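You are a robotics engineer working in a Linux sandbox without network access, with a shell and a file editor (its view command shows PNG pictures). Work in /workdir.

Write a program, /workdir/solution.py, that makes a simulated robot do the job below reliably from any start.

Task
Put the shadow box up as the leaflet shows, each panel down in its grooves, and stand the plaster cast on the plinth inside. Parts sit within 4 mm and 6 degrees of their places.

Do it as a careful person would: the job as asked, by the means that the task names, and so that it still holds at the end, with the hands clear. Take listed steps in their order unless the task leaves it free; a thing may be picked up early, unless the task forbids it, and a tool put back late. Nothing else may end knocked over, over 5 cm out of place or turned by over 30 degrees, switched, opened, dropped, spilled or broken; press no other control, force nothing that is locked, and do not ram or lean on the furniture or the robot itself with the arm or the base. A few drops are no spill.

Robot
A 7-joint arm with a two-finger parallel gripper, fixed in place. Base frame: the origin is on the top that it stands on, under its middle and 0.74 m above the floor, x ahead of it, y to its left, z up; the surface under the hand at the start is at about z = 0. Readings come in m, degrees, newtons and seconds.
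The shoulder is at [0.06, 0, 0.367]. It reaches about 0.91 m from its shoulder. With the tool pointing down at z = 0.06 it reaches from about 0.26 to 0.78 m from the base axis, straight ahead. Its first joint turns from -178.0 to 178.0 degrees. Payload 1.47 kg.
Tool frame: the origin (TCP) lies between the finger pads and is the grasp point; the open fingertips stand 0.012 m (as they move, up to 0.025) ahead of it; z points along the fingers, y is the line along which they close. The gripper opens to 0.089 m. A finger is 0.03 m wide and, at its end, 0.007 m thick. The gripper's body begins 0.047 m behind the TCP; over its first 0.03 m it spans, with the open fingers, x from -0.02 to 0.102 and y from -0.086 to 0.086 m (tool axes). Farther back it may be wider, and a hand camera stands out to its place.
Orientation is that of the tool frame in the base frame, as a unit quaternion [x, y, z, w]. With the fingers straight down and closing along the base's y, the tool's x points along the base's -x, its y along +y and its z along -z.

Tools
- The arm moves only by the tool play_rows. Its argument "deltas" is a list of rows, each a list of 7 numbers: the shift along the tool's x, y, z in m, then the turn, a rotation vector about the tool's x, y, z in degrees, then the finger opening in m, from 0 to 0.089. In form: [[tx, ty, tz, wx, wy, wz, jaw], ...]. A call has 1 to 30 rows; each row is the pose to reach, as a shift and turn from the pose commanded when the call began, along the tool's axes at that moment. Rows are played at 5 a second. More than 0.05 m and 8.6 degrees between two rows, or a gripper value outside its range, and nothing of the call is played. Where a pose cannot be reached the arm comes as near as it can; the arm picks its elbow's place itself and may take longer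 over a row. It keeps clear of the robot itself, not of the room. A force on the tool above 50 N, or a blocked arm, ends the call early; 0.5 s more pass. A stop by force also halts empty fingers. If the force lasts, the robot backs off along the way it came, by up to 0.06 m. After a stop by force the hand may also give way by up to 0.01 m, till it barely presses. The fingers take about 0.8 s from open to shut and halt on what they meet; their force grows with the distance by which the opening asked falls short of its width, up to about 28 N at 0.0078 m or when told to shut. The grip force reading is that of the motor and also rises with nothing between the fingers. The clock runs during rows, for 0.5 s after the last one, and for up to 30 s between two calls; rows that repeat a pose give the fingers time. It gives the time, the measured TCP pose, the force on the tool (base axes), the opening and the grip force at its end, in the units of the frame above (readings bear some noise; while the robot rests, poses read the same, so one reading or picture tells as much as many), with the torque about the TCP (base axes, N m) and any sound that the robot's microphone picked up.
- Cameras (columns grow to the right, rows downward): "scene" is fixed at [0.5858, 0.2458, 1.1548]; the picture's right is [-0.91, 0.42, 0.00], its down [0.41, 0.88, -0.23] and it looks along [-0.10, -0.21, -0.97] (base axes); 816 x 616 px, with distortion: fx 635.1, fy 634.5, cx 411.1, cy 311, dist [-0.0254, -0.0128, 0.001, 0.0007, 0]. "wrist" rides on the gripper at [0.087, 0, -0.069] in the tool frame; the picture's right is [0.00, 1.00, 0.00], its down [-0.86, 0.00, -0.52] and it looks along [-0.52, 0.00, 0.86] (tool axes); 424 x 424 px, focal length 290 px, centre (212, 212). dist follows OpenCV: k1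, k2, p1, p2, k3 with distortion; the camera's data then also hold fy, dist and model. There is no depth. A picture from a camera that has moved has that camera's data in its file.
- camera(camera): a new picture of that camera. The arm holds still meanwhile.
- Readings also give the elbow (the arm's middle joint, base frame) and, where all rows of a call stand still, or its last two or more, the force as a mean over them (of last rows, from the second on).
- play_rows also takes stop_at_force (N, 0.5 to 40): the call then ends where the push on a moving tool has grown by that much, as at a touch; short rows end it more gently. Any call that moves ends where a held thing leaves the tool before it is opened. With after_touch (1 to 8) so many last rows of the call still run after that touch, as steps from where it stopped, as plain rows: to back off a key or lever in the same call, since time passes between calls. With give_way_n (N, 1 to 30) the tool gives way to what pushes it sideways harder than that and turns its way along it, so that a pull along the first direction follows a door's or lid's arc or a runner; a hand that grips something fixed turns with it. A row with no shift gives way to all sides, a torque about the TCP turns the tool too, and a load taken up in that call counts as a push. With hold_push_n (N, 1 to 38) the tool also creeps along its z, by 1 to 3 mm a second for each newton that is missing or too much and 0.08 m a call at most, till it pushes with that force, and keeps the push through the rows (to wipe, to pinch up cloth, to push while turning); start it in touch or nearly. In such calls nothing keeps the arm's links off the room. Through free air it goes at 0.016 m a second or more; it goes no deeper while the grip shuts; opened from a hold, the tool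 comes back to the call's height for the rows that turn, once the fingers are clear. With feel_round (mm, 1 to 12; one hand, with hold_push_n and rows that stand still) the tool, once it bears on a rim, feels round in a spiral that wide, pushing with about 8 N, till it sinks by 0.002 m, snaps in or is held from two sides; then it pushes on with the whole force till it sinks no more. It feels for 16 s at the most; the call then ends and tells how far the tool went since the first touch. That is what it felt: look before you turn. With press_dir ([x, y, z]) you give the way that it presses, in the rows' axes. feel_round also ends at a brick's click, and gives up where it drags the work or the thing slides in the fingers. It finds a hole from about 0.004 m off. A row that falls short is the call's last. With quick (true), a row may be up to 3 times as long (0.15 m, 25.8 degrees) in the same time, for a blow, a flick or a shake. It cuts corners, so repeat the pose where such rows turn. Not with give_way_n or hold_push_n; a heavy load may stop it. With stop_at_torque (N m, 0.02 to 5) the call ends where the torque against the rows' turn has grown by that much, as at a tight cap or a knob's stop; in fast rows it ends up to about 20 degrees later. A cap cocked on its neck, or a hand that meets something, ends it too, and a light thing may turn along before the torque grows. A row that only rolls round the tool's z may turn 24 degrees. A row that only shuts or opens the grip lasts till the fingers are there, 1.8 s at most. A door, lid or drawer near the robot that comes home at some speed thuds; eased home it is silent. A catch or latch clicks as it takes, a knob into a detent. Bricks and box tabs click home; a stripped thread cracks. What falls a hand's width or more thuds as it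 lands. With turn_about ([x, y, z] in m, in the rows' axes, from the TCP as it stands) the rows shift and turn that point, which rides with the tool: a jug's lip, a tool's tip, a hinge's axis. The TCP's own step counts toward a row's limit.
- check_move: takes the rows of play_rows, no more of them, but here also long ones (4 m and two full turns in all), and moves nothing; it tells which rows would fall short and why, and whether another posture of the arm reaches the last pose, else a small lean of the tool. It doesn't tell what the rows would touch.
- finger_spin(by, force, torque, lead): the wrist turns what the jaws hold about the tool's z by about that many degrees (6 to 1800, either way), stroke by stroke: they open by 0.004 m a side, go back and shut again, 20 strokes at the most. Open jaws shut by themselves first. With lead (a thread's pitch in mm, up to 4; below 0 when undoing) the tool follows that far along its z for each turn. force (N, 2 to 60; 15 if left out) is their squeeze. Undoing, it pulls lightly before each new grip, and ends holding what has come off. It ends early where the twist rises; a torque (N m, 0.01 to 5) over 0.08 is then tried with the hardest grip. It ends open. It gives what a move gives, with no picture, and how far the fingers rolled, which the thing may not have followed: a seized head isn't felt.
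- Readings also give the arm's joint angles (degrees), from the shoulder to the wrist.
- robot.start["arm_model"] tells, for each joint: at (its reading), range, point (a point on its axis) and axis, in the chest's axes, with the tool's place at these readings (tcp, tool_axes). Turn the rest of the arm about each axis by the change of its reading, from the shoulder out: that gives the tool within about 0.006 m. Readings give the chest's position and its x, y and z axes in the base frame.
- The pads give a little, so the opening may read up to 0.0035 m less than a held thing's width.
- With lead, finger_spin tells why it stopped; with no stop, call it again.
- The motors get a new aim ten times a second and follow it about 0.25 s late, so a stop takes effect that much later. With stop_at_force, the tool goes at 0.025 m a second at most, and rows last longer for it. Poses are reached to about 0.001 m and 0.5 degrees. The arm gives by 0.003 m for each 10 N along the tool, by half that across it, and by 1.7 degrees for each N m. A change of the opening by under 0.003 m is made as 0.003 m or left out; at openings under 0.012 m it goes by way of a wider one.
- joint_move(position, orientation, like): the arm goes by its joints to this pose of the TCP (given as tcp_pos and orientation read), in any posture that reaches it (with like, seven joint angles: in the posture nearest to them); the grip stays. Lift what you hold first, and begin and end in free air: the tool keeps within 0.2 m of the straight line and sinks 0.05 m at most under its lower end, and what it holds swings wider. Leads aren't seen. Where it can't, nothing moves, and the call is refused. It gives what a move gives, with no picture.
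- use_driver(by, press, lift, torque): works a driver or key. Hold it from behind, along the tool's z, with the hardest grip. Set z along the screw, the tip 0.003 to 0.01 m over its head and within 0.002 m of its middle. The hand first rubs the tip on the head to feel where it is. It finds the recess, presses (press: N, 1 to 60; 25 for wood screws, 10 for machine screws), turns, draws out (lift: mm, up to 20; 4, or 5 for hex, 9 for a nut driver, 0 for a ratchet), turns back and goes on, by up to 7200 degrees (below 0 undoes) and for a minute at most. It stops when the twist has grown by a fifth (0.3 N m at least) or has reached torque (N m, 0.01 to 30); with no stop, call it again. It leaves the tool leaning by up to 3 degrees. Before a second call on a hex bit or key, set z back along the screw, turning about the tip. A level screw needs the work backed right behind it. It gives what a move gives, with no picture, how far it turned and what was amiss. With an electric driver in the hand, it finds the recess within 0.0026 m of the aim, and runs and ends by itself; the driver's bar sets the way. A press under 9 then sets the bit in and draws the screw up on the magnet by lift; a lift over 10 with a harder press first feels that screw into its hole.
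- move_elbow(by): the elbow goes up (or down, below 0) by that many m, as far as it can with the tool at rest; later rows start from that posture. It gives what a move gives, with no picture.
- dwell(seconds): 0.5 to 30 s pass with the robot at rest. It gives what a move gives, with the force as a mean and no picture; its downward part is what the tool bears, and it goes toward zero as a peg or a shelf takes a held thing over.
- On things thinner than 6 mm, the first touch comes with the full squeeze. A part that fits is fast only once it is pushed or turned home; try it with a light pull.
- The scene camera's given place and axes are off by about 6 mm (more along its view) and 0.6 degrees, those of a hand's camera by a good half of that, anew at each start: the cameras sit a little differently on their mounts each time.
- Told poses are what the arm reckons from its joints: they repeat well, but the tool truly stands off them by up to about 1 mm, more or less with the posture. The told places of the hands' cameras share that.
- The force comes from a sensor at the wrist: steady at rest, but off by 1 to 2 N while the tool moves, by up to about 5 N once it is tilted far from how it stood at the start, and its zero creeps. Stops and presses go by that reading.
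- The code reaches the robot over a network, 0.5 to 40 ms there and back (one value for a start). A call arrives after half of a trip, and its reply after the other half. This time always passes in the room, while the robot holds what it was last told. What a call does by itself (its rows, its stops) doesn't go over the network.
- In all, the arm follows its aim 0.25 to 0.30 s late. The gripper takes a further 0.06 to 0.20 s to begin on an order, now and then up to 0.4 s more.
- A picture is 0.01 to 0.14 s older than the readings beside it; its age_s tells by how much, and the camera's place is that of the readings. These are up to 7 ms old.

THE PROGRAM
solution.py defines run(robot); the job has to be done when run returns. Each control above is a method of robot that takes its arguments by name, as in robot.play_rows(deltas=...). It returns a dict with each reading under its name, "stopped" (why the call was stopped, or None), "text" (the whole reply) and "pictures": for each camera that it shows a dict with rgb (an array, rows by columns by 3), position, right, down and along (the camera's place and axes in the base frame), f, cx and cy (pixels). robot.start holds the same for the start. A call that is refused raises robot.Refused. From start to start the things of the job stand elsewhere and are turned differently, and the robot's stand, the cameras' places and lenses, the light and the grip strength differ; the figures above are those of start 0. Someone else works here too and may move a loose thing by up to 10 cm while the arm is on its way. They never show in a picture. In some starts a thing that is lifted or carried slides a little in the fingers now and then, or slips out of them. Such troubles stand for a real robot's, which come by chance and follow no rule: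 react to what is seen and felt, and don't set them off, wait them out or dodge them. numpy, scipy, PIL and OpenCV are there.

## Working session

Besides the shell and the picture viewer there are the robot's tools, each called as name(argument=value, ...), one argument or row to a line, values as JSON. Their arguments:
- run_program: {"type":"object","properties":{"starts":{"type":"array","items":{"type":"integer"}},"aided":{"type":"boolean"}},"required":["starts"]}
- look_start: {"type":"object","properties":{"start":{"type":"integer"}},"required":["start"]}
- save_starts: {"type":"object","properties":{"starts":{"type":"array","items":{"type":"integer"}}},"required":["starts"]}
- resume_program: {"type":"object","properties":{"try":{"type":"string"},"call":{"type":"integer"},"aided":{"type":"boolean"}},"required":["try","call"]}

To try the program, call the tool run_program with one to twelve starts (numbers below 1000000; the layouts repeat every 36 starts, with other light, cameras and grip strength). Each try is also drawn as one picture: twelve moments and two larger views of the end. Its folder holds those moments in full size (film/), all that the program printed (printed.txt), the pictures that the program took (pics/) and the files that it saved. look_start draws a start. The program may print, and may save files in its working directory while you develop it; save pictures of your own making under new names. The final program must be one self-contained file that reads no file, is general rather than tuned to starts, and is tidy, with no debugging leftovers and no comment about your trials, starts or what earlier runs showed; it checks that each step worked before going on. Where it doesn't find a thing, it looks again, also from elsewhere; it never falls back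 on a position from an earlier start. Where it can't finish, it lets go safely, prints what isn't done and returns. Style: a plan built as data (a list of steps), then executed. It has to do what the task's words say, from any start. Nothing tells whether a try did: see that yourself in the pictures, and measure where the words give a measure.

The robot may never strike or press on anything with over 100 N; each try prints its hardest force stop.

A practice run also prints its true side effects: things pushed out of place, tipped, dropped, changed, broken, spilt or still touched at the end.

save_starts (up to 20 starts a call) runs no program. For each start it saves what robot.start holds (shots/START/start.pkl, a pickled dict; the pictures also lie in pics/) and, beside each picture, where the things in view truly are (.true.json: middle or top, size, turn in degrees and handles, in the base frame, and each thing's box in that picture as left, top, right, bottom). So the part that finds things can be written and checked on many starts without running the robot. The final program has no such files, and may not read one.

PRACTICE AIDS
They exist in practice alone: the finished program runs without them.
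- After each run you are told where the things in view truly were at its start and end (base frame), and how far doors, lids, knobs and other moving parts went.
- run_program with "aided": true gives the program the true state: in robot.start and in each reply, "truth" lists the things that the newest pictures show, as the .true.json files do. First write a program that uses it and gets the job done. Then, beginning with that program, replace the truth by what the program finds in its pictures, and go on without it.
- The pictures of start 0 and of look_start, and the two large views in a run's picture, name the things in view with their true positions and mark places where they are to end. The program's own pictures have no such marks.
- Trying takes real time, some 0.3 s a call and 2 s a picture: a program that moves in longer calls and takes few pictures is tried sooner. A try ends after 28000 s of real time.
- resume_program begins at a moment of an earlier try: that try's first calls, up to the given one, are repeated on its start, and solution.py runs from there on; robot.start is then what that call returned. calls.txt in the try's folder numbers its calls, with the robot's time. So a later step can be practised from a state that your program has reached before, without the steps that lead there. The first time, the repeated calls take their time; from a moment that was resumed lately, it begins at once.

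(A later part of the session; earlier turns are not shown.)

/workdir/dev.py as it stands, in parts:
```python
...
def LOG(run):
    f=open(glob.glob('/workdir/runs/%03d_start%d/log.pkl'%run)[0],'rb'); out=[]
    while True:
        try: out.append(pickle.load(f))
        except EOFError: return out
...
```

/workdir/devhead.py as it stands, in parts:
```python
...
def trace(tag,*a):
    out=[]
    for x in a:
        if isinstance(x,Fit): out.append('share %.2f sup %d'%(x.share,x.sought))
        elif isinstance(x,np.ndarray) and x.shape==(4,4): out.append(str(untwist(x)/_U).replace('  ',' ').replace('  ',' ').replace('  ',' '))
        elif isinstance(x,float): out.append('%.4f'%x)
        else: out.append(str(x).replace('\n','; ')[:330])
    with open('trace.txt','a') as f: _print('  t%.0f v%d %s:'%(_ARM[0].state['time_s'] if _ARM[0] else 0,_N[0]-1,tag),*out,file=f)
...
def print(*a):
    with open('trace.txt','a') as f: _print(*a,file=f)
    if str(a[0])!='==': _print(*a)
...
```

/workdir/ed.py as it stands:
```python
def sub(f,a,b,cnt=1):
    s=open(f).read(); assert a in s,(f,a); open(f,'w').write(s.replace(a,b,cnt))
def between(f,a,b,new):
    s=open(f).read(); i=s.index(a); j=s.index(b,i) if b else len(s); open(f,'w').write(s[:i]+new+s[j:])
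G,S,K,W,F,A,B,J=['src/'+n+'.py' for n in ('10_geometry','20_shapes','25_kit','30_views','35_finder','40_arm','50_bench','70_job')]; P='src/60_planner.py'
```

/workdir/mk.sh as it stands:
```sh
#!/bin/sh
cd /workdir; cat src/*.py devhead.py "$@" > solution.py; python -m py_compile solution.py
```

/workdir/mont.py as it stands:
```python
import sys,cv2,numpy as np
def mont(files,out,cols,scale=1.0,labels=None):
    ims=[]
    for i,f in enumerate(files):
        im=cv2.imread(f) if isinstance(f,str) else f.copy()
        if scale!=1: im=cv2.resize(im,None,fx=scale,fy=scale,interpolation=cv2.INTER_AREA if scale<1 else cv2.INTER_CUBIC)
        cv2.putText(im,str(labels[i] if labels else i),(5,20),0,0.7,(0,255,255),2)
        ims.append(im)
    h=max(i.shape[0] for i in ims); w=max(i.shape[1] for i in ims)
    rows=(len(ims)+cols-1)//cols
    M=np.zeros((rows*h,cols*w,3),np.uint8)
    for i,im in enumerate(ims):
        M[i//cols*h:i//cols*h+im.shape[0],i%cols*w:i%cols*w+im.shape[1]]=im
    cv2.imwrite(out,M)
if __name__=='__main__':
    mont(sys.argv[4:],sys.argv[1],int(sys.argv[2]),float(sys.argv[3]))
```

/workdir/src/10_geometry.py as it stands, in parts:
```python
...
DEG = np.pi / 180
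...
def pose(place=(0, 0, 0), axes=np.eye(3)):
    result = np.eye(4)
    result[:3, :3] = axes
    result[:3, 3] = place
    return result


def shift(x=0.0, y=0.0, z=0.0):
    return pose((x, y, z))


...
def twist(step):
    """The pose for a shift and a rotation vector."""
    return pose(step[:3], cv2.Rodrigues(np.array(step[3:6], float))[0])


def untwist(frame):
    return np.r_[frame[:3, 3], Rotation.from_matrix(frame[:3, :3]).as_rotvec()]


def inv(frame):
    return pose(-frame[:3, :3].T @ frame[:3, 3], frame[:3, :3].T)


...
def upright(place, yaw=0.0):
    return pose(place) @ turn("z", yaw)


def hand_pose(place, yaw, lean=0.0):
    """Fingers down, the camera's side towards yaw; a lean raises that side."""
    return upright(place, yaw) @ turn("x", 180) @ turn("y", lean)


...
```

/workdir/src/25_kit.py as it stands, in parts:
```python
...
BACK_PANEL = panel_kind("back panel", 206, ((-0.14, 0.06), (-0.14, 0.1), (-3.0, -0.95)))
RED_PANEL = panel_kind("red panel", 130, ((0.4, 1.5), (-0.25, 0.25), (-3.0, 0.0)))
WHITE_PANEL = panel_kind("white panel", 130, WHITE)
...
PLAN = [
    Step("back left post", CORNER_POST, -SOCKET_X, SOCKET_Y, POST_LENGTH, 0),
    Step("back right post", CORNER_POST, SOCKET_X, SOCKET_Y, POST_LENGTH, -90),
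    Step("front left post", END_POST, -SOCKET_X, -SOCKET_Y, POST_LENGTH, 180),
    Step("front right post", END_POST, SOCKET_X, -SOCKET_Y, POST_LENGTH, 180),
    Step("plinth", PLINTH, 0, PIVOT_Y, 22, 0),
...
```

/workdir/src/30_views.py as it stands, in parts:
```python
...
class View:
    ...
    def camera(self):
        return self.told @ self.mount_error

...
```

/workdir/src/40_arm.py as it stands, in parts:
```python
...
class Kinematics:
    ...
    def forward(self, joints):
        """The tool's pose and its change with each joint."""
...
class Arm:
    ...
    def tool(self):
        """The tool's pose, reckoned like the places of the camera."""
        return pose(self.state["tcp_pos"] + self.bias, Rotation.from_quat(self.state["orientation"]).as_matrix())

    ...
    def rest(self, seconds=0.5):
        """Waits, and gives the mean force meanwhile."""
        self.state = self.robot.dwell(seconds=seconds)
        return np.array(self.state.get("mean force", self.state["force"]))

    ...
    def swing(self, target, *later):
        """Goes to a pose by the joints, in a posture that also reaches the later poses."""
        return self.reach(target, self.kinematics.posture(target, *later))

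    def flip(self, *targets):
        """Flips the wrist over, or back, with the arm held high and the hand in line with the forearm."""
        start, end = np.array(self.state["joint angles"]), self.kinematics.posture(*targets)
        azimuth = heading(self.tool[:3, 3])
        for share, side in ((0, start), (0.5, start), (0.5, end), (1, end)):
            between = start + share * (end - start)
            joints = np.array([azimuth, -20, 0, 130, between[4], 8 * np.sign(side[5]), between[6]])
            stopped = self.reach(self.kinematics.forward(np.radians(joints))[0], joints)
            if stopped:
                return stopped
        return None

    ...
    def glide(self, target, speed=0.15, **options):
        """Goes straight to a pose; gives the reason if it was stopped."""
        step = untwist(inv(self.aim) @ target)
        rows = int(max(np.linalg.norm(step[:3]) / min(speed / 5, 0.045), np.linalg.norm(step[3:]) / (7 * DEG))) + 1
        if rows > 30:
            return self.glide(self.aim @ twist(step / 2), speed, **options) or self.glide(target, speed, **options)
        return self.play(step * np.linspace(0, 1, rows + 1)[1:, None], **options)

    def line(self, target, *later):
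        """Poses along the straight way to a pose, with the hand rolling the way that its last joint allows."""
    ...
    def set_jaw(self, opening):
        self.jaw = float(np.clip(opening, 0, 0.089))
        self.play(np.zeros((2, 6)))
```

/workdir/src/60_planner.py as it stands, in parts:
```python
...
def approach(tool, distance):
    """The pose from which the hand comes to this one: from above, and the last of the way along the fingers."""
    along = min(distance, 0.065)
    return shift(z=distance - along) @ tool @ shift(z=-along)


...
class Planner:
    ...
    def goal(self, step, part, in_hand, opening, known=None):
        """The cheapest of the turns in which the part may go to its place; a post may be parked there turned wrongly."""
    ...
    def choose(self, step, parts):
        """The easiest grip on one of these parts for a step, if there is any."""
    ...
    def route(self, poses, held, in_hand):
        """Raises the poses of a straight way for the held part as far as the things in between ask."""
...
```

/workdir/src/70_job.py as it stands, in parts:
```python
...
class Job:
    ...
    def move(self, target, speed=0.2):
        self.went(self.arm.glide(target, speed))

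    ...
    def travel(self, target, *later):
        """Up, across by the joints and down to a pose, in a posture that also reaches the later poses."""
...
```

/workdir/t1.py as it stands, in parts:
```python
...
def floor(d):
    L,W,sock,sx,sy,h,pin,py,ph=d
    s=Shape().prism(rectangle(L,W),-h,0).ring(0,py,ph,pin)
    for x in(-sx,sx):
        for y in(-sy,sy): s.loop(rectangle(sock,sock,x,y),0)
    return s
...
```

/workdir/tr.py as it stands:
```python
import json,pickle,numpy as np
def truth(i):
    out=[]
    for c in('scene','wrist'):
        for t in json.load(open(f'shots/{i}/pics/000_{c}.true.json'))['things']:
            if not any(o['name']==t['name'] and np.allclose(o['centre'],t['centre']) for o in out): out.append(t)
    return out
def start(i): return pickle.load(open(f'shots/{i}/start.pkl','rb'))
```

```bash
cd /workdir; sed -n '/== back panel/,/== red/p' runs/025_start81/trace.txt | cut -c1-200; echo; sed -n '/== white panel/,$p' runs/025_start60/trace.txt | cut -c1-200 | head -50; python - <<'E'
from dev import *
L=LOG((25,60))
i0=[i for i,l in enumerate(L) if l[2]['time_s']>352][0]
for n2,k2,x2 in L[i0:i0+25]:
    print('  ',n2,x2['time_s'],np.array(x2['tcp_pos']),np.array(x2['joint angles']).round(),x2['opening'],x2['stopped'],k2.get('like') and np.array(k2['like']).round())
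E
```

```text
== back panel
  t267 v37 choose: 0.0327 [ 48. 0. -30. 180. 0. 0.] 0.0280 True
  t271 v38 still: share 0.72 sup 157 [-1.25 -0.96 0.02 0.2 -0.09 -0.05]
  t271 v38 pick: share 0.72 sup 158 [-1.25 -0.97 0.02 0.22 -0.06 -0.05]
  t273 v39 still: share 0.84 sup 178 [-0.06 -0.03 0. -0.02 -0.06 0.04]
  t273 v39 pick: share 0.79 sup 334 [-0.04 -0.01 -0. -0.01 -0.03 0.02]
  t279 v39 grip: 0.0042 [-0.2, 0.6, 0.4]
  t285 v40 TRUTH: back panel [-0.65  1.14 -0.23] 0
  t285 v40 held: share 0.79 sup 123 [-0.14 -0.16 -0.35 0.07 0.04 -0.03]
  t285 v40 slid: share 0.79 sup 123 [-0.04 -0.19 -0.58 0.07 -0.02 -0. ] 48 48
  t285 v40 built: share 0.74 sup 441 [-0.06 0.24 0.01 -0.02 -0.03 0.02]
  t288 v40 down: [ -0.15   0.18 155.51] [-0.2, -0.6, -0.5] False
  t291 v40 down: [ -0.05  -0.32 142.01] [-0.3, -0.3, -0.5] False
  t298 v40 down: [0.19 0.22 0.12] [-0.7, -0.4, 1.0] True
  t301 v41 check: share 0.47 sup 142 [-0. 0.05 -0.93 0. -0.09 0.09]
== red panel

== white panel
  t386 v51 choose: 8.0686 [ 10. 0. -30. 180. 0. 0.] 0.0280 True
  t391 v52 still: share 0.83 sup 119 [-0.51 -0.08 0.01 -0.17 -0.13 -0.3 ]
  t391 v52 pick: share 0.83 sup 119 [-0.51 -0.06 0.01 -0.18 -0.09 -0.3 ]
  t393 v53 still: share 0.85 sup 150 [ 0.14 0.23 -0.05 -0.09 -0.13 0.05]
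  t393 v53 pick: share 0.83 sup 268 [ 0.11 0.16 -0. -0.06 -0.05 0.02]
  t399 v53 grip: 0.0040 [0.0, -0.4, -0.5]
white panel: a move was refused (it found no way there; nothing moved)
== white panel
  t409 v53 berth: 0.9074 [ 445.26 209.77 155. -0. -0. -120. ] 444
  t425 v53 set down: [-0.19  0.06 15.91]
  t430 v53 shifted: 0.0040
white panel: a move was refused (it found no way there; nothing moved)
== white panel
  t435 v53 berth: 0.6780 [ 452.06 228.87 155. -0. -0. -120. ] 454
  t444 v53 set down: [ 0.45  0.01 19.99]
  t450 v53 shifted: 0.0040
white panel: a move was refused (it found no way there; nothing moved)
== white panel
  t455 v53 berth: 0.9147 [ 445.86 241.17 155. -0. -0. -120. ] 450
  t465 v53 set down: [-0.49 -0.18 -0.11]
  t470 v53 shifted: 0.0040
white panel: a move was refused (it found no way there; nothing moved)
== white panel
  t475 v53 berth: 0.7587 [ 448.56 174.57 155. -0. -0. -120. ] 430
  t486 v53 set down: [ 0.16 -0.44  5.09]
  t490 v53 shifted: 0.0040
white panel: a move was refused (it found no way there; nothing moved)
== white panel
  t496 v53 berth: 0.7866 [ 449.76 171.87 155. -0. -0. -120. ] 428
  t506 v53 set down: [-0.39 -0.58  0.19]
  t511 v53 shifted: 0.0040
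white panel: a move was refused (it found no way there; nothing moved)
== white panel
  t514 v53 berth: 0.2039 [ 434.66 173.27 155. -0. -0. -100. ] 518
  t520 v53 set down: [-0.11  0.02 27.29]
  t525 v53 shifted: 0.0040
white panel: a move was refused (it found no way there; nothing moved)
== white panel
  t529 v53 berth: 0.1014 [ 433.66 183.57 155. -0. -0. -100. ] 552
  t535 v53 set down: [ 0.05 -0.58 -0.31]
  t540 v53 shifted: 0.0040
white panel: a move was refused (it found no way there; nothing moved)
== white panel
  t544 v53 berth: 0.1020 [ 431.66 194.07 155. -0. -0. -100. ] 560
  t550 v53 set down: [-0.25  0.59 -0.11]
  t556 v53 shifted: 0.0040
white panel: a move was refused (it found no way there; nothing moved)
== white panel
  t559 v53 berth: 0.1125 [ 439.56 164.57 155. -0. -0. -100. ] 524
   play_rows 352.8 [ 0.34 -0.17  0.32] [-19. -28. -10. 144.  -5.  65.  86.] 0.004 None None
   play_rows 357.2 [ 0.47 -0.2   0.18] [-16.  10. -10. 132.   3.  38.  72.] 0.004 None None
   play_rows 359.7 [ 0.47 -0.2   0.14] [-16.  16. -10. 133.   5.  32.  71.] 0.004 stopped in row 10: the force on the tool changed by as much as was asked; the commanded pose now lies on the row's line, as far along as the tool got None
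   play_rows 361.1 [ 0.47 -0.2   0.14] [-16.  16. -10. 133.   5.  32.  71.] 0.016 None None
   play_rows 362.1 [ 0.47 -0.2   0.13] [-16.  17.  -9. 133.   6.  30.  70.] 0.016 None None
   play_rows 362.9 [ 0.47 -0.2   0.12] [-16.  19.  -9. 132.   6.  29.  70.] 0.016 None None
   play_rows 363.6 [ 0.47 -0.2   0.12] [-16.  19.  -9. 132.   6.  29.  70.] 0.016 None None
   play_rows 365.0 [ 0.47 -0.2   0.12] [-16.  19.  -9. 132.   6.  29.  70.] 0.004 None None
   play_rows 366.4 [ 0.47 -0.2   0.15] [-16.  14. -10. 132.   5.  34.  71.] 0.004 None None
   play_rows 370.2 [ 0.34 -0.17  0.33] [-19. -29. -11. 144.  -6.  65.  86.] 0.004 None None
   play_rows 372.8 [ 0.38 -0.18  0.32] [-18. -20. -12. 138.  -3.  61.  84.] 0.004 None None
   play_rows 374.2 [ 0.38 -0.18  0.3 ] [-18. -18. -13. 140.  -2.  58.  83.] 0.004 None None
   play_rows 376.4 [ 0.38 -0.18  0.28] [-18. -17. -13. 141.  -2.  56.  83.] 0.004 None None
   play_rows 382.9 [ 0.38 -0.18  0.14] [-17.   3. -14. 150.   5.  28.  77.] 0.004 stopped in row 30: the force on the tool changed by as much as was asked; the commanded pose now lies on the row's line, as far along as the tool got None
   play_rows 384.3 [ 0.38 -0.18  0.14] [-17.   3. -14. 150.   5.  28.  77.] 0.0279 None None
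   play_rows 385.9 [ 0.38 -0.19  0.23] [-18. -12. -14. 146.  -1.  46.  82.] 0.0279 None None
   play_rows 387.7 [ 0.38 -0.19  0.27] [-18. -16. -13. 142.  -2.  53.  82.] 0.0481 None None
   joint_move 389.9 [0.3  0.06 0.27] [ 13. -44.   0. 163.   2.  60.   8.] 0.0481 None [ 13. -43.   0. 162.   3.  60.   8.]
   play_rows 390.7 [0.3  0.06 0.24] [ 13. -40.   0. 167.   3.  53.   8.] 0.0481 None None
   play_rows 391.8 [0.3  0.06 0.24] [ 13. -40.   0. 167.   3.  53.   8.] 0.0481 None None
   play_rows 392.9 [0.3  0.06 0.19] [ 13. -31.   0. 171.   3.  40.   8.] 0.0279 None None
   play_rows 393.9 [0.3  0.06 0.19] [ 13. -32.   0. 171.   3.  40.   8.] 0.0279 None None
   play_rows 397.1 [0.3  0.07 0.13] [ 15. -15.   0. 173.   6.  21.   7.] 0.0279 None None
   play_rows 398.7 [0.3  0.07 0.13] [ 15. -15.   0. 173.   6.  21.   7.] 0.004 None None
   play_rows 400.1 [0.3  0.07 0.16] [ 14. -24.   1. 172.   4.  31.   8.] 0.004 None None
```

View /workdir/runs/025_start60/film.png

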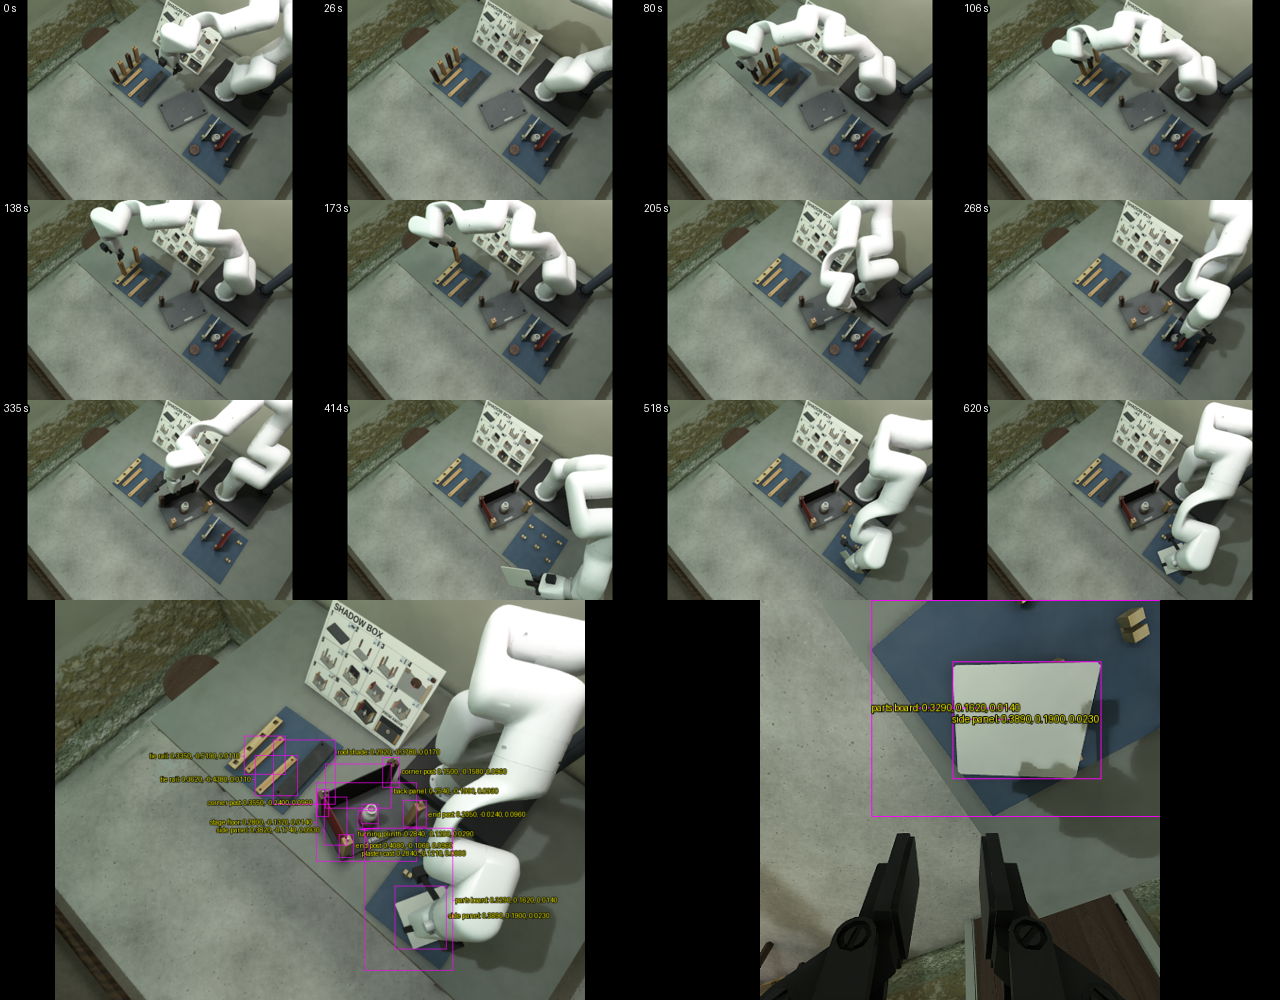

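```bash
cd /workdir; sed -n '/== red panel/,/== white/p' runs/025_start60/trace.txt | cut -c1-200 | head -50; python - <<'E'
from dev import *
L=LOG((25,60))
i0=[i for i,l in enumerate(L) if l[2]['time_s']>400][0]
for n2,k2,x2 in L[i0:i0+22]:
    print('  ',n2,x2['time_s'],np.array(x2['tcp_pos']),np.array(x2['joint angles']).round(),x2['opening'],str(x2['stopped'])[:20],k2.get('like') and np.array(k2['like']).round())
from tr import start
print(start(0)['arm_model'])
E
grep -n "40[0-9]\.[0-9] s" runs/025_start60/calls.txt
```

```text
== red panel
  t335 v46 choose: 0.8185 [ 10. 0. -30. 180. 0. 0.] 0.0280 True
  t338 v47 still: share 0.82 sup 120 [-1.18 0.4 -0.01 -0.01 -0.19 -0.23]
  t338 v47 pick: share 0.82 sup 119 [-1.19 0.4 -0.01 -0. -0.11 -0.23]
  t341 v48 still: share 0.81 sup 150 [-0.19 0.44 -0.07 -0.06 -0.14 0.15]
  t341 v48 pick: share 0.77 sup 269 [-0.08 0.3 -0.01 -0.05 -0.06 0.11]
  t346 v48 grip: 0.0040 [-0.2, 0.0, -0.2]
  t353 v49 TRUTH: side panel [ 2.72 -0.65 19.73] 0
  t353 v49 held: share 0.47 sup 192 [ 0.34 -0.13 -1.51 -0.23 0.62 0.02]
  t353 v49 slid: share 0.71 sup 150 [ 0.95 0.12 18.59 0.03 -0.15 -0.04] 46 13
  t353 v49 SLID: True [ 0.85 0.12 17.97 0.03 -0.06 -0.04]
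  t353 v49 berth: 1.1854 [ 470.59 -186.75 149. -0. -0. -100. ] 750
  t360 v49 set down: [-0.2  -0.57 19.6 ]
  t365 v49 shifted: 0.0040
  t370 v50 TRUTH: side panel [ 2.05 -0.41  5.75] 2
  t370 v50 held: share 0.77 sup 185 [-1.11 0.14 4.43 0.04 2.08 -0.07]
  t370 v50 slid: share 0.76 sup 190 [-1.37 -0.06 6.02 -0.05 2.85 0.09] 69 69
  t370 v50 built: share 0.73 sup 633 [-0.46 0.19 0.03 0.05 -0.01 0.03]
  t374 v50 down: [ -0.75  -0.65 155.32] [0.2, -0.7, -0.4] False
  t376 v50 down: [ -0.66  -0.14 141.82] [0.1, -0.3, -0.5] False
  t383 v50 down: [-0.5  -0.27  0.51] [-0.2, 0.0, 0.4] True
  t386 v51 check: share 0.70 sup 83 [ 0. -0.81 0.1 0.34 0.05 0.22]
== white panel
   play_rows 400.1 [0.3  0.07 0.16] [ 14. -24.   1. 172.   4.  31.   8.] 0.004 None None
   play_rows 401.8 [0.3  0.07 0.35] [ 12. -46.   1. 151.   3.  75.   9.] 0.004 None None
   joint_move 404.0 [0.6  0.12 0.57] [ 11. -20.   1. 130.   4.   8.   8.] 0.004 None [ 13. -20.   0. 130.   3.   8.   9.]
   joint_move 407.7 [0.58 0.16 0.53] [ 11. -20.   1. 130. -83.   7. -57.] 0.004 None [ 13. -20.   0. 130. -83.   8. -57.]
   joint_move 409.0 [0.55 0.22 0.55] [ 13. -20.  -0. 130. -84.  -8. -57.] 0.004 None [ 13. -20.   0. 130. -83.  -8. -57.]
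   play_rows 414.4 [0.52 0.21 0.18] [ 36.  28.   9. 114. -61.  70.  -1.] 0.004 None None
   play_rows 419.5 [0.46 0.2  0.18] [ 21.  16.   1. 121.  14.  55.  70.] 0.004 None None
   play_rows 422.3 [0.44 0.2  0.18] [ 32.   6.  -4. 136.   1.  38. 147.] 0.004 None None
   play_rows 425.1 [0.44 0.2  0.14] [ 32.  12.  -4. 138.   2.  30. 146.] 0.004 stopped in row 11: t None
   play_rows 426.3 [0.44 0.2  0.14] [ 32.  12.  -4. 138.   2.  30. 146.] 0.016 None None
   play_rows 427.1 [0.44 0.2  0.14] [ 32.  13.  -4. 138.   2.  30. 146.] 0.016 None None
   play_rows 427.8 [0.44 0.2  0.12] [ 32.  14.  -4. 138.   2.  28. 146.] 0.016 None None
   play_rows 428.6 [0.44 0.2  0.13] [ 32.  14.  -4. 138.   2.  28. 146.] 0.016 None None
   play_rows 430.0 [0.44 0.2  0.13] [ 32.  14.  -4. 138.   2.  28. 146.] 0.004 None None
   play_rows 431.4 [0.44 0.2  0.15] [ 32.  10.  -4. 137.   1.  33. 147.] 0.004 None None
   play_rows 433.2 [0.44 0.2  0.35] [ 31.  -9.  -3. 123.  -0.  66. 148.] 0.004 None None
   joint_move 435.2 [0.56 0.23 0.57] [ 23. -20.   2. 130.   2.   8. 147.] 0.004 None [ 25. -20.   0. 130.  -0.   8. 148.]
   play_rows 440.4 [0.47 0.22 0.19] [ -4.   7.  31. 142.  -7.  16. 154.] 0.004 None None
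   play_rows 442.0 [0.45 0.22 0.19] [ -2.   9.  31. 133.  -8.  39. 155.] 0.004 None None
   play_rows 444.5 [0.45 0.22 0.15] [  1.  15.  28. 134. -13.  33. 159.] 0.004 stopped in row 10: t None
   play_rows 445.7 [0.45 0.22 0.15] [  1.  15.  28. 134. -13.  33. 159.] 0.016 None None
   play_rows 446.7 [0.45 0.22 0.14] [  1.  17.  27. 134. -15.  32. 160.] 0.016 None None
{'at': [-39.19, -10.79, 9.8, 130.24, 2.09, 60.39, 149.34], 'range': [[-175.0, 175.0], [-116.0, 118.0], [-175.0, 175.0], [-3.0, 181.0], [-175.0, 175.0], [-95.0, 178.0], [-175.0, 175.0]], 'point': [[0.06, 0.0, 0.0], [0.06, 0.0, 0.0], [0.0175, 0.0347, 0.2879], [0.0625, 0.0095, 0.2975], [0.3533, -0.1592, 0.1958], [0.3533, -0.1592, 0.1958], [0.4187, -0.1979, 0.0988]], 'axis': [[0.0, 0.0, 1.0], [0.6319, 0.7751, 0.0], [-0.1451, 0.1183, 0.9823], [0.4931, 0.8694, -0.0319], [0.7485, -0.4426, -0.4938], [0.5089, 0.8608, -0.0002], [0.0002, -0.0003, -1.0]], 'slides': [False, False, False, False, False, False, False], 'tcp': [0.4187, -0.1979, -0.051], 'tool_axes': [[-1.0, -0.0012, -0.0002], [-0.0012, 1.0, -0.0003], [0.0002, -0.0003, -1.0]]}
230:230 400.1 s play_rows
231:231 401.8 s play_rows
232:232 404.0 s joint_move
233:233 407.7 s joint_move
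234:234 409.0 s joint_move
```

```bash
cd /workdir; cat > exp7.py <<'E'

def run(robot):
    job=Job(robot); arm=job.arm; arm.jaw=0
    K=arm.kinematics
    def go(j):
        T=K.forward(np.radians(j))[0]
        try:
            arm.state=robot.joint_move(position=T[:3,3].tolist(),orientation=Rotation.from_matrix(T[:3,:3]).as_quat().tolist(),like=list(map(float,j)))
            trace('ok',np.round(j),np.round(arm.state['joint angles']),arm.state['tcp_pos'],arm.state['stopped'],arm.opening); return 1
        except robot.Refused as e: trace('refused',np.round(j),e); return 0
    R=np.random.default_rng(0)
    for m in (8,20,35):
        res=[]
        for k in range(6):
            az=R.uniform(-40,40); a,b=R.uniform(-150,150,2); s=R.choice([-1,1])*166
            st=[[az,-20,0,130,0,m,a],[az,-20,0,130,s/2,m,(a+b)/2],[az,-20,0,130,s/2,-m,(a+b)/2],[az,-20,0,130,s,-m,b]]
            res.append(''.join(str(go(np.array(j))) for j in st+st[-2::-1]))
        print(m,res)
E
./mk.sh exp7.py
```

```text
(no output)
```

resume_program(
  try="025_start60",
  call=231,
)

```text
start 60: the program ran to its end; ended at 614 s after 126 calls; force stops 0; side effects: stage bounce is still touched; picture: runs/026_start60/film.png
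truly, at the start (base frame, m): stage floor middle [0.279, -0.132, 0.014], turned 158.0 degrees; corner post middle [0.422, -0.566, 0.099], turned 93.0 degrees; corner post middle [0.292, -0.573, 0.099], turned 93.0 degrees; end post middle [0.357, -0.569, 0.099], turned 93.0 degrees; end post middle [0.227, -0.576, 0.099], turned 93.0 degrees; back panel middle [0.284, 0.248, 0.083], turned -177.0 degrees; side panel middle [0.289, 0.158, 0.083], turned -177.0 degrees; side panel middle [0.294, 0.068, 0.083], turned -177.0 degrees; tie rail middle [0.335, -0.519, 0.011], turned 0.0 degrees; tie rail middle [0.362, -0.438, 0.011], turned -1.0 degrees; roof shade middle [0.292, -0.378, 0.017], turned -177.0 degrees; turning plinth middle [0.427, 0.077, 0.017], turned 11.0 degrees; plaster cast middle [0.303, 0.122, 0.052], turned 6.0 degrees; parts board middle [0.297, -0.468, 0.011], turned 93.0 degrees; leaflet middle [-0.065, -0.415, 0.133], turned 90.0 degrees
truly, at the end (base frame, m): stage floor middle [0.28, -0.132, 0.014], turned 158.0 degrees; corner post middle [0.355, -0.24, 0.096], turned 158.0 degrees; back panel middle [0.254, -0.199, 0.093], turned 158.0 degrees; side panel middle [0.382, -0.174, 0.093], turned 68.0 degrees; side panel middle [0.598, -0.095, 0.393], turned -98.0 degrees; tie rail middle [0.335, -0.519, 0.011], turned 0.0 degrees; tie rail middle [0.362, -0.438, 0.011], turned -1.0 degrees; roof shade middle [0.292, -0.378, 0.017], turned -177.0 degrees
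8 ['1110111', '0110111', '1111111', '1111111', '0000000', '1111111']
20 ['1111111', '1111111', '1111111', '1111111', '1111111', '1111111']
35 ['1100011', '1100011', '1100011', '1100011', '1100011', '1100011']
```

```bash
cd /workdir; python - <<'E'
from ed import *
sub(A,'''            joints = np.array([azimuth, -20, 0, 130, between[4], 8 * np.sign(side[5]), between[6]])''','''            joints = np.array([azimuth, -20, 0, 130, between[4], 20 * np.sign(side[5]), between[6]])''')
sub(A,"the hand in line with the forearm","the hand nearly in line with the forearm")
E
./mk.sh; for d in runs/01[4-9]* runs/02[25]*; do f=$d/trace.txt; [ -f $f ] || f=$d/printed.txt; n=$(grep -c "grip" $f); echo "$d grips=$n $(awk '/^==/{s=$2" "$3" "$4} /LOST/{printf "[LOST %s %s] ",s,$1} /TRUTH/{ gsub(/[][]/," "); z=$(NF-1); if (z>8||z<-8) printf "[slid %s %s %s] ",s,$1,z}' $f)"; done
```

```text
runs/014_start36 grips=10 [slid white panel  t316 -12.78] 
runs/014_start60 grips=4 
runs/015_start24 grips=0 
runs/016_start42 grips=12 
runs/016_start46 grips=1 
runs/016_start72 grips=1 
runs/016_start96 grips=0 
runs/017_start46 grips=8 [LOST back panel  t255] 
runs/017_start53 grips=5 
runs/017_start72 grips=13 
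runs/017_start96 grips=5 
runs/018_start53 grips=6 
runs/018_start73 grips=6 
runs/018_start74 grips=0 
runs/018_start75 grips=0 
runs/018_start76 grips=6 
runs/018_start77 grips=6 [slid front left post t139 20.68] [slid front left post t143 14.33] 
runs/018_start79 grips=0 
runs/018_start80 grips=8 [LOST plaster cast  t252] [slid plaster cast  t298 9.51] 
runs/018_start81 grips=6 [slid back right post t111 14.9] [slid back right post t114 13.75] 
runs/018_start96 grips=0 
runs/019_start53 grips=10 
runs/019_start60 grips=9 [slid back left post t82 19.4] [LOST back panel  t290] 
runs/019_start76 grips=12 
runs/019_start77 grips=18 [LOST plinth   t211] [LOST left tie rail t419] [LOST right tie rail t476] 
runs/019_start81 grips=12 [slid red panel  t318 30.83] [slid red panel  t324 31.62] [slid red panel  t331 27.5] [slid red panel  t338 28.06] [slid red panel  t345 25.54] [slid red panel  t351 23.73] [slid red panel  t358 22.88] [slid red panel  t364 22.7] [slid red panel  t371 21.29] [slid red panel  t377 21.17] [slid red panel  t384 25.12] [slid red panel  t391 25.61] [slid red panel  t397 24.57] [slid red panel  t403 29.84] [slid red panel  t410 26.55] [slid red panel  t417 24.79] [slid red panel  t500 11.11] 
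runs/022_start53 grips=12 
runs/022_start60 grips=9 
runs/022_start81 grips=7 [slid back panel  t285 29.04] 
runs/025_start60 grips=9 [slid front right post t198 15.9] [slid red panel  t353 19.73] 
runs/025_start81 grips=12 
```

```bash
cd /workdir; cat > exp8.py <<'E'

def run(robot):
    job=Job(robot); arm=job.arm; b=job.bench
    arm.swing(hand_pose((0.0,0.45,0.45),90))
    T=robot.camera(camera='scene')['truth']
    R=np.random.default_rng(int(1e4*abs(T[0]['centre'][0])))
    fl=[t for t in T if t['name']=='stage floor'][0]; b.floor.pose=upright((*fl['centre'][:2],0.018),fl['yaw'])
    ps=[t for t in T if t['name'].endswith('panel')]
    back=[t for t in ps if t['name']=='back panel'][0]
    ps.sort(key=lambda t:np.linalg.norm(np.array(t['centre'])-back['centre']))
    parts=[]
    for t,k in zip(ps,(BACK_PANEL,RED_PANEL,WHITE_PANEL)):
        p=[p for p in b.parts if p.kind is k][0]; p.pose=upright((*t['centre'][:2],0.157),t['yaw']); parts.append(p)
    for p in parts:
        step=[s for s in PLAN if s.kind is p.kind][0]
        now=[t for t in robot.camera(camera='scene')['truth'] if t['name'].endswith('panel') and np.linalg.norm(t['centre']-p.middle)<0.006]
        if not now: print('knocked',p.kind.name); continue
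        g=job.planner.choose(step,[p]); arm.jaw=g.opening; tool=g.tool()
        job.travel(approach(tool,0.11),tool); job.move(tool,0.1); arm.set_jaw(0)
        job.grip,job.in_hand=g,inv(g.hold.on_part); job.move(shift(z=0.03)@arm.aim,0.04)
        _,place=job.planner.goal(step,p,job.in_hand,g.opening)
        tg=shift(z=0.188)@b.floor.pose@place@inv(job.in_hand)
        poses=job.planner.route(arm.line(tg),p,job.in_hand)
        rows,last=[],arm.aim
        for target in poses:
            st=untwist(inv(last)@target); c=int(max(np.linalg.norm(st[:3])/0.035,np.linalg.norm(st[3:])/(7.5*DEG)))+1
            rows+=[last@twist(st*s) for s in np.linspace(0,1,c+1)[1:]]; last=target
        rows=rows[:30]; n=R.integers(0,len(rows))
        steps=[untwist(inv(arm.aim)@r) for r in rows[:n+5]]
        arm.state=robot.play_rows(deltas=[[*map(float,s[:3]),*np.degrees(s[3:]).tolist(),0.0 if i<n-1 else 0.012] for i,s in enumerate(steps)]); arm.aim=arm.tool; job.grip=None; arm.jaw=0.012
        arm.rest(1); arm.glide(shift(z=0.12)@arm.aim); print('drop',p.kind.name,n,len(rows)); p.pose=None
        arm.swing(hand_pose((0.05,0.45,0.5),90)); pic=robot.camera(camera='scene')
        cv2.imwrite('drop_%s.png'%p.kind.name[:3],np.asarray(pic['pictures']['scene']['rgb'])[...,::-1])
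        trace('after',[(t['name'][:4],np.round(t['centre'],3).tolist(),t['tilt']) for t in pic['truth'] if t['name'].endswith('panel')])
E
./mk.sh exp8.py
```

```text
(no output)
```

run_program(
  starts=[2,3,4,5,7,11],
  aided=true,
)

```text
start 2: the program crashed; ended at 44 s after 28 calls; force stops 0; side effects: stage shade is still touched; stage bounce is still touched; picture: runs/027_start2/film.png
truly, at the start (base frame, m): stage floor middle [0.431, 0.097, 0.014], turned 133.0 degrees; corner post middle [0.78, -0.105, 0.099], turned 140.0 degrees; corner post middle [0.696, -0.204, 0.099], turned 140.0 degrees; end post middle [0.738, -0.155, 0.099], turned 140.0 degrees; end post middle [0.653, -0.254, 0.099], turned 140.0 degrees; back panel middle [0.111, 0.341, 0.083], turned -132.0 degrees; side panel middle [0.178, 0.281, 0.083], turned -132.0 degrees; side panel middle [0.245, 0.221, 0.083], turned -132.0 degrees; tie rail middle [0.561, -0.256, 0.011], turned -39.0 degrees; tie rail middle [0.662, -0.089, 0.011], turned 58.0 degrees; roof shade middle [0.555, -0.071, 0.017], turned -130.0 degrees; turning plinth middle [0.311, 0.421, 0.017], turned -15.0 degrees; plaster cast middle [0.229, 0.477, 0.052], turned 86.0 degrees; parts board middle [0.623, -0.129, 0.011], turned 140.0 degrees; leaflet middle [0.308, -0.301, 0.133], turned 147.0 degrees
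truly, at the end (base frame, m): stage floor middle [0.431, 0.097, 0.014], turned 133.0 degrees; corner post middle [0.78, -0.105, 0.099], turned 140.0 degrees; corner post middle [0.696, -0.204, 0.099], turned 140.0 degrees; end post middle [0.738, -0.155, 0.099], turned 140.0 degrees; end post middle [0.653, -0.254, 0.099], turned 140.0 degrees; back panel middle [0.411, 0.086, 0.026], turned 16.0 degrees; side panel middle [0.224, 0.262, 0.079], turned -139.0 degrees; side panel middle [0.25, 0.217, 0.082], turned -132.0 degrees; tie rail middle [0.561, -0.256, 0.011], turned -39.0 degrees; tie rail middle [0.662, -0.089, 0.011], turned 58.0 degrees; roof shade middle [0.555, -0.071, 0.017], turned -130.0 degrees; turning plinth middle [0.312, 0.421, 0.017], turned -15.0 degrees; plaster cast middle [0.229, 0.477, 0.052], turned 86.0 degrees; parts board middle [0.204, 0.312, 0.014], turned 138.0 degrees
drop back panel 19 30
drop red panel 7 24
Traceback (most recent call last):
  File "solution.py", line 1920, in run
    job.travel(approach(tool,0.11),tool); job.move(tool,0.1); arm.set_jaw(0)
                                          ~~~~~~~~^^^^^^^^^^
  File "solution.py", line 1466, in move
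    self.went(self.arm.glide(target, speed))
    ~~~~~~~~~^^^^^^^^^^^^^^^^^^^^^^^^^^^^^^^
  File "solution.py", line 1463, in went
    raise Trouble(f"the arm was stopped: {stopped}")
<run_path>.Trouble: the arm was stopped: the arm fell short

start 3: the program crashed; ended at 29 s after 18 calls; force stops 1, the hardest at 75 N; side effects: stage back is still touched; picture: runs/027_start3/film.png
truly, at the start (base frame, m): stage floor middle [0.348, -0.23, 0.014], turned 94.0 degrees; corner post middle [0.454, -0.64, 0.099], turned 93.0 degrees; corner post middle [0.325, -0.647, 0.099], turned 93.0 degrees; end post middle [0.39, -0.643, 0.099], turned 93.0 degrees; end post middle [0.26, -0.651, 0.099], turned 93.0 degrees; back panel middle [0.315, 0.158, 0.083], turned 180.0 degrees; side panel middle [0.315, 0.068, 0.083], turned 180.0 degrees; side panel middle [0.315, -0.022, 0.083], turned 180.0 degrees; tie rail middle [0.323, -0.589, 0.011], turned 2.0 degrees; tie rail middle [0.402, -0.518, 0.011], turned 171.0 degrees; roof shade middle [0.324, -0.453, 0.017], turned -177.0 degrees; turning plinth middle [0.494, -0.07, 0.016], turned 179.0 degrees; plaster cast middle [0.493, 0.163, 0.052], turned -102.0 degrees; parts board middle [0.355, 0.07, 0.014], turned 90.0 degrees
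truly, at the end (base frame, m): stage floor middle [0.348, -0.23, 0.014], turned 94.0 degrees; corner post middle [0.454, -0.64, 0.099], turned 93.0 degrees; corner post middle [0.325, -0.647, 0.099], turned 93.0 degrees; end post middle [0.39, -0.643, 0.099], turned 93.0 degrees; end post middle [0.26, -0.651, 0.099], turned 93.0 degrees; back panel middle [0.289, 0.021, 0.159], turned 163.0 degrees; side panel middle [0.315, 0.073, 0.082], turned 180.0 degrees; side panel middle [0.316, -0.023, 0.083], turned -180.0 degrees; tie rail middle [0.323, -0.589, 0.011], turned 2.0 degrees; tie rail middle [0.402, -0.518, 0.011], turned 171.0 degrees; roof shade middle [0.324, -0.453, 0.017], turned -177.0 degrees; turning plinth middle [0.494, -0.071, 0.016], turned 179.0 degrees; plaster cast middle [0.493, 0.163, 0.052], turned -102.0 degrees; parts board middle [0.355, 0.07, 0.014], turned 90.0 degrees
drop back panel 11 26
knocked red panel
Traceback (most recent call last):
  File "solution.py", line 1920, in run
    job.travel(approach(tool,0.11),tool); job.move(tool,0.1); arm.set_jaw(0)
                                          ~~~~~~~~^^^^^^^^^^
  File "solution.py", line 1466, in move
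    self.went(self.arm.glide(target, speed))
    ~~~~~~~~~^^^^^^^^^^^^^^^^^^^^^^^^^^^^^^^
  File "solution.py", line 1463, in went
    raise Trouble(f"the arm was stopped: {stopped}")
<run_path>.Trouble: the arm was stopped: stopped in row 6: the force on the tool passed its limit at 75 N (the readings are from after the stop); the commanded pose is now the measured one

start 4: the program ran to its end; ended at 69 s after 35 calls; force stops 0; side effects: none; picture: runs/027_start4/film.png
truly, at the start (base frame, m): stage floor middle [0.339, -0.246, 0.014], turned 12.0 degrees; corner post middle [0.459, -0.667, 0.099], turned 82.0 degrees; corner post middle [0.33, -0.649, 0.099], turned 82.0 degrees; end post middle [0.395, -0.658, 0.099], turned 82.0 degrees; end post middle [0.266, -0.639, 0.099], turned 82.0 degrees; back panel middle [0.327, 0.139, 0.083], turned 178.0 degrees; side panel middle [0.324, 0.049, 0.083], turned 178.0 degrees; side panel middle [0.322, -0.041, 0.083], turned 178.0 degrees; tie rail middle [0.201, -0.657, 0.011], turned -82.0 degrees; tie rail middle [0.335, -0.578, 0.011], turned -180.0 degrees; roof shade middle [0.368, -0.458, 0.017], turned 172.0 degrees; turning plinth middle [0.485, 0.055, 0.017], turned -39.0 degrees; plaster cast middle [0.508, 0.161, 0.052], turned -72.0 degrees; parts board middle [0.355, -0.547, 0.011], turned 82.0 degrees; leaflet middle [0.001, -0.459, 0.133], turned 101.0 degrees
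truly, at the end (base frame, m): stage floor middle [0.339, -0.246, 0.014], turned 12.0 degrees; corner post middle [0.459, -0.667, 0.099], turned 82.0 degrees; corner post middle [0.33, -0.649, 0.099], turned 82.0 degrees; end post middle [0.395, -0.658, 0.099], turned 82.0 degrees; end post middle [0.266, -0.639, 0.099], turned 82.0 degrees; back panel middle [0.314, -0.268, 0.027], turned 100.0 degrees; side panel middle [0.144, -0.287, 0.011], turned 100.0 degrees; side panel middle [0.486, -0.139, 0.015], turned 122.0 degrees; tie rail middle [0.201, -0.657, 0.011], turned -82.0 degrees; tie rail middle [0.335, -0.578, 0.011], turned -180.0 degrees; roof shade middle [0.368, -0.458, 0.017], turned 172.0 degrees; turning plinth middle [0.486, 0.054, 0.017], turned -38.0 degrees; plaster cast middle [0.508, 0.16, 0.052], turned -72.0 degrees
drop back panel 9 20
drop red panel 21 22
drop white panel 11 18

start 5: the program ran to its end; ended at 42 s after 25 calls; force stops 0; side effects: none; picture: runs/027_start5/film.png
truly, at the start (base frame, m): stage floor middle [0.383, -0.239, 0.014], turned -172.0 degrees; corner post middle [0.451, -0.616, 0.099], turned 94.0 degrees; corner post middle [0.321, -0.624, 0.099], turned 94.0 degrees; end post middle [0.386, -0.62, 0.099], turned 94.0 degrees; end post middle [0.256, -0.628, 0.099], turned 94.0 degrees; back panel middle [0.32, 0.151, 0.083], turned 179.0 degrees; side panel middle [0.318, 0.061, 0.083], turned 179.0 degrees; side panel middle [0.316, -0.029, 0.083], turned 179.0 degrees; tie rail middle [0.347, -0.56, 0.011], turned -176.0 degrees; tie rail middle [0.208, -0.641, 0.011], turned 98.0 degrees; roof shade middle [0.319, -0.429, 0.017], turned -176.0 degrees; turning plinth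 middle [0.523, -0.026, 0.015], turned -78.0 degrees; plaster cast middle [0.44, 0.066, 0.052], turned 124.0 degrees; parts board middle [0.358, 0.062, 0.014], turned 89.0 degrees
truly, at the end (base frame, m): stage floor middle [0.383, -0.239, 0.014], turned -172.0 degrees; corner post middle [0.451, -0.616, 0.099], turned 94.0 degrees; corner post middle [0.321, -0.624, 0.099], turned 94.0 degrees; end post middle [0.386, -0.62, 0.099], turned 94.0 degrees; end post middle [0.256, -0.628, 0.099], turned 94.0 degrees; back panel middle [0.388, -0.021, 0.115], turned -135.0 degrees; side panel middle [0.416, -0.209, 0.027], turned 163.0 degrees; side panel middle [0.314, -0.045, 0.082], turned 179.0 degrees; tie rail middle [0.347, -0.56, 0.011], turned -176.0 degrees; tie rail middle [0.208, -0.641, 0.011], turned 98.0 degrees; roof shade middle [0.319, -0.429, 0.017], turned -176.0 degrees; turning plinth middle [0.522, -0.034, 0.015], turned -71.0 degrees; plaster cast middle [0.458, -0.029, 0.028], turned -7.0 degrees
drop back panel 7 26
drop red panel 10 21
knocked white panel

start 7: the program ran to its end; ended at 58 s after 35 calls; force stops 0; side effects: stage back on the floor; picture: runs/027_start7/film.png
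truly, at the start (base frame, m): stage floor middle [0.422, -0.228, 0.014], turned -67.0 degrees; corner post middle [0.47, -0.644, 0.099], turned 97.0 degrees; corner post middle [0.341, -0.659, 0.099], turned 97.0 degrees; end post middle [0.406, -0.652, 0.099], turned 97.0 degrees; end post middle [0.277, -0.667, 0.099], turned 97.0 degrees; back panel middle [0.315, 0.158, 0.083], turned 180.0 degrees; side panel middle [0.315, 0.068, 0.083], turned 180.0 degrees; side panel middle [0.315, -0.022, 0.083], turned 180.0 degrees; tie rail middle [0.387, -0.598, 0.011], turned 20.0 degrees; tie rail middle [0.357, -0.538, 0.011], turned -173.0 degrees; roof shade middle [0.328, -0.465, 0.017], turned -173.0 degrees; turning plinth middle [0.519, 0.059, 0.016], turned -29.0 degrees; plaster cast middle [0.49, 0.179, 0.052], turned -123.0 degrees; parts board middle [0.355, 0.07, 0.014], turned 90.0 degrees
truly, at the end (base frame, m): stage floor middle [0.416, -0.271, 0.014], turned -72.0 degrees; corner post middle [0.47, -0.644, 0.099], turned 97.0 degrees; corner post middle [0.341, -0.66, 0.099], turned 97.0 degrees; end post middle [0.406, -0.652, 0.099], turned 97.0 degrees; end post middle [0.277, -0.668, 0.099], turned 97.0 degrees; back panel middle [0.656, -0.149, -0.738], turned -97.0 degrees; side panel middle [0.283, -0.157, 0.018], turned 160.0 degrees; side panel middle [0.379, -0.023, 0.03], turned 139.0 degrees; tie rail middle [0.387, -0.599, 0.011], turned 20.0 degrees; tie rail middle [0.357, -0.539, 0.011], turned -173.0 degrees; roof shade middle [0.328, -0.466, 0.017], turned -173.0 degrees; turning plinth middle [0.557, -0.001, 0.013], turned -7.0 degrees; plaster cast middle [0.533, 0.111, 0.052], turned -130.0 degrees
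drop back panel 19 23
drop red panel 19 29
drop white panel 0 29

start 11: the program crashed; ended at 28 s after 17 calls; force stops 0; side effects: stage back is still touched; stage shade is still touched; picture: runs/027_start11/film.png
truly, at the start (base frame, m): stage floor middle [0.449, 0.089, 0.014], turned -123.0 degrees; corner post middle [0.806, -0.102, 0.099], turned 140.0 degrees; corner post middle [0.722, -0.201, 0.099], turned 140.0 degrees; end post middle [0.764, -0.152, 0.099], turned 140.0 degrees; end post middle [0.681, -0.251, 0.099], turned 140.0 degrees; back panel middle [0.135, 0.348, 0.083], turned -142.0 degrees; side panel middle [0.191, 0.278, 0.083], turned -142.0 degrees; side panel middle [0.247, 0.207, 0.083], turned -142.0 degrees; tie rail middle [0.713, -0.099, 0.011], turned 41.0 degrees; tie rail middle [0.58, -0.167, 0.011], turned 44.0 degrees; roof shade middle [0.58, -0.069, 0.017], turned -130.0 degrees; turning plinth middle [0.399, 0.305, 0.017], turned 57.0 degrees; plaster cast middle [0.273, 0.34, 0.052], turned -56.0 degrees; parts board middle [0.649, -0.127, 0.011], turned 140.0 degrees
truly, at the end (base frame, m): stage floor middle [0.449, 0.089, 0.014], turned -123.0 degrees; corner post middle [0.806, -0.102, 0.099], turned 140.0 degrees; corner post middle [0.722, -0.201, 0.099], turned 140.0 degrees; end post middle [0.764, -0.152, 0.099], turned 140.0 degrees; end post middle [0.681, -0.251, 0.099], turned 140.0 degrees; back panel middle [0.162, 0.308, 0.081], turned -142.0 degrees; side panel middle [0.195, 0.273, 0.082], turned -142.0 degrees; side panel middle [0.248, 0.206, 0.083], turned -142.0 degrees; tie rail middle [0.713, -0.099, 0.011], turned 41.0 degrees; tie rail middle [0.58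, -0.167, 0.011], turned 44.0 degrees; roof shade middle [0.58, -0.069, 0.017], turned -130.0 degrees; turning plinth middle [0.4, 0.304, 0.017], turned 57.0 degrees; plaster cast middle [0.273, 0.339, 0.052], turned -56.0 degrees; parts board middle [0.222, 0.303, 0.014], turned 128.0 degrees
drop back panel 0 30
Traceback (most recent call last):
  File "solution.py", line 1920, in run
    job.travel(approach(tool,0.11),tool); job.move(tool,0.1); arm.set_jaw(0)
                                          ~~~~~~~~^^^^^^^^^^
  File "solution.py", line 1466, in move
    self.went(self.arm.glide(target, speed))
    ~~~~~~~~~^^^^^^^^^^^^^^^^^^^^^^^^^^^^^^^
  File "solution.py", line 1463, in went
    raise Trouble(f"the arm was stopped: {stopped}")
<run_path>.Trouble: the arm was stopped: the arm fell short
```

```bash
cd /workdir; python - <<'E'
import cv2,glob,numpy as np
ims=[]
for f in sorted(glob.glob('runs/027_*/drop_*.png')):
    im=cv2.imread(f); im=cv2.resize(im[60:616,60:760],None,fx=0.55,fy=0.55,interpolation=cv2.INTER_AREA); cv2.putText(im,f[9:-4],(5,15),0,0.5,(0,255,255),1); ims.append(im)
while len(ims)%4: ims.append(0*ims[0])
cv2.imwrite('tmp/m.png',np.vstack([np.hstack(ims[i:i+4]) for i in range(0,len(ims),4)]))
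E
```

```text
(no output)
```

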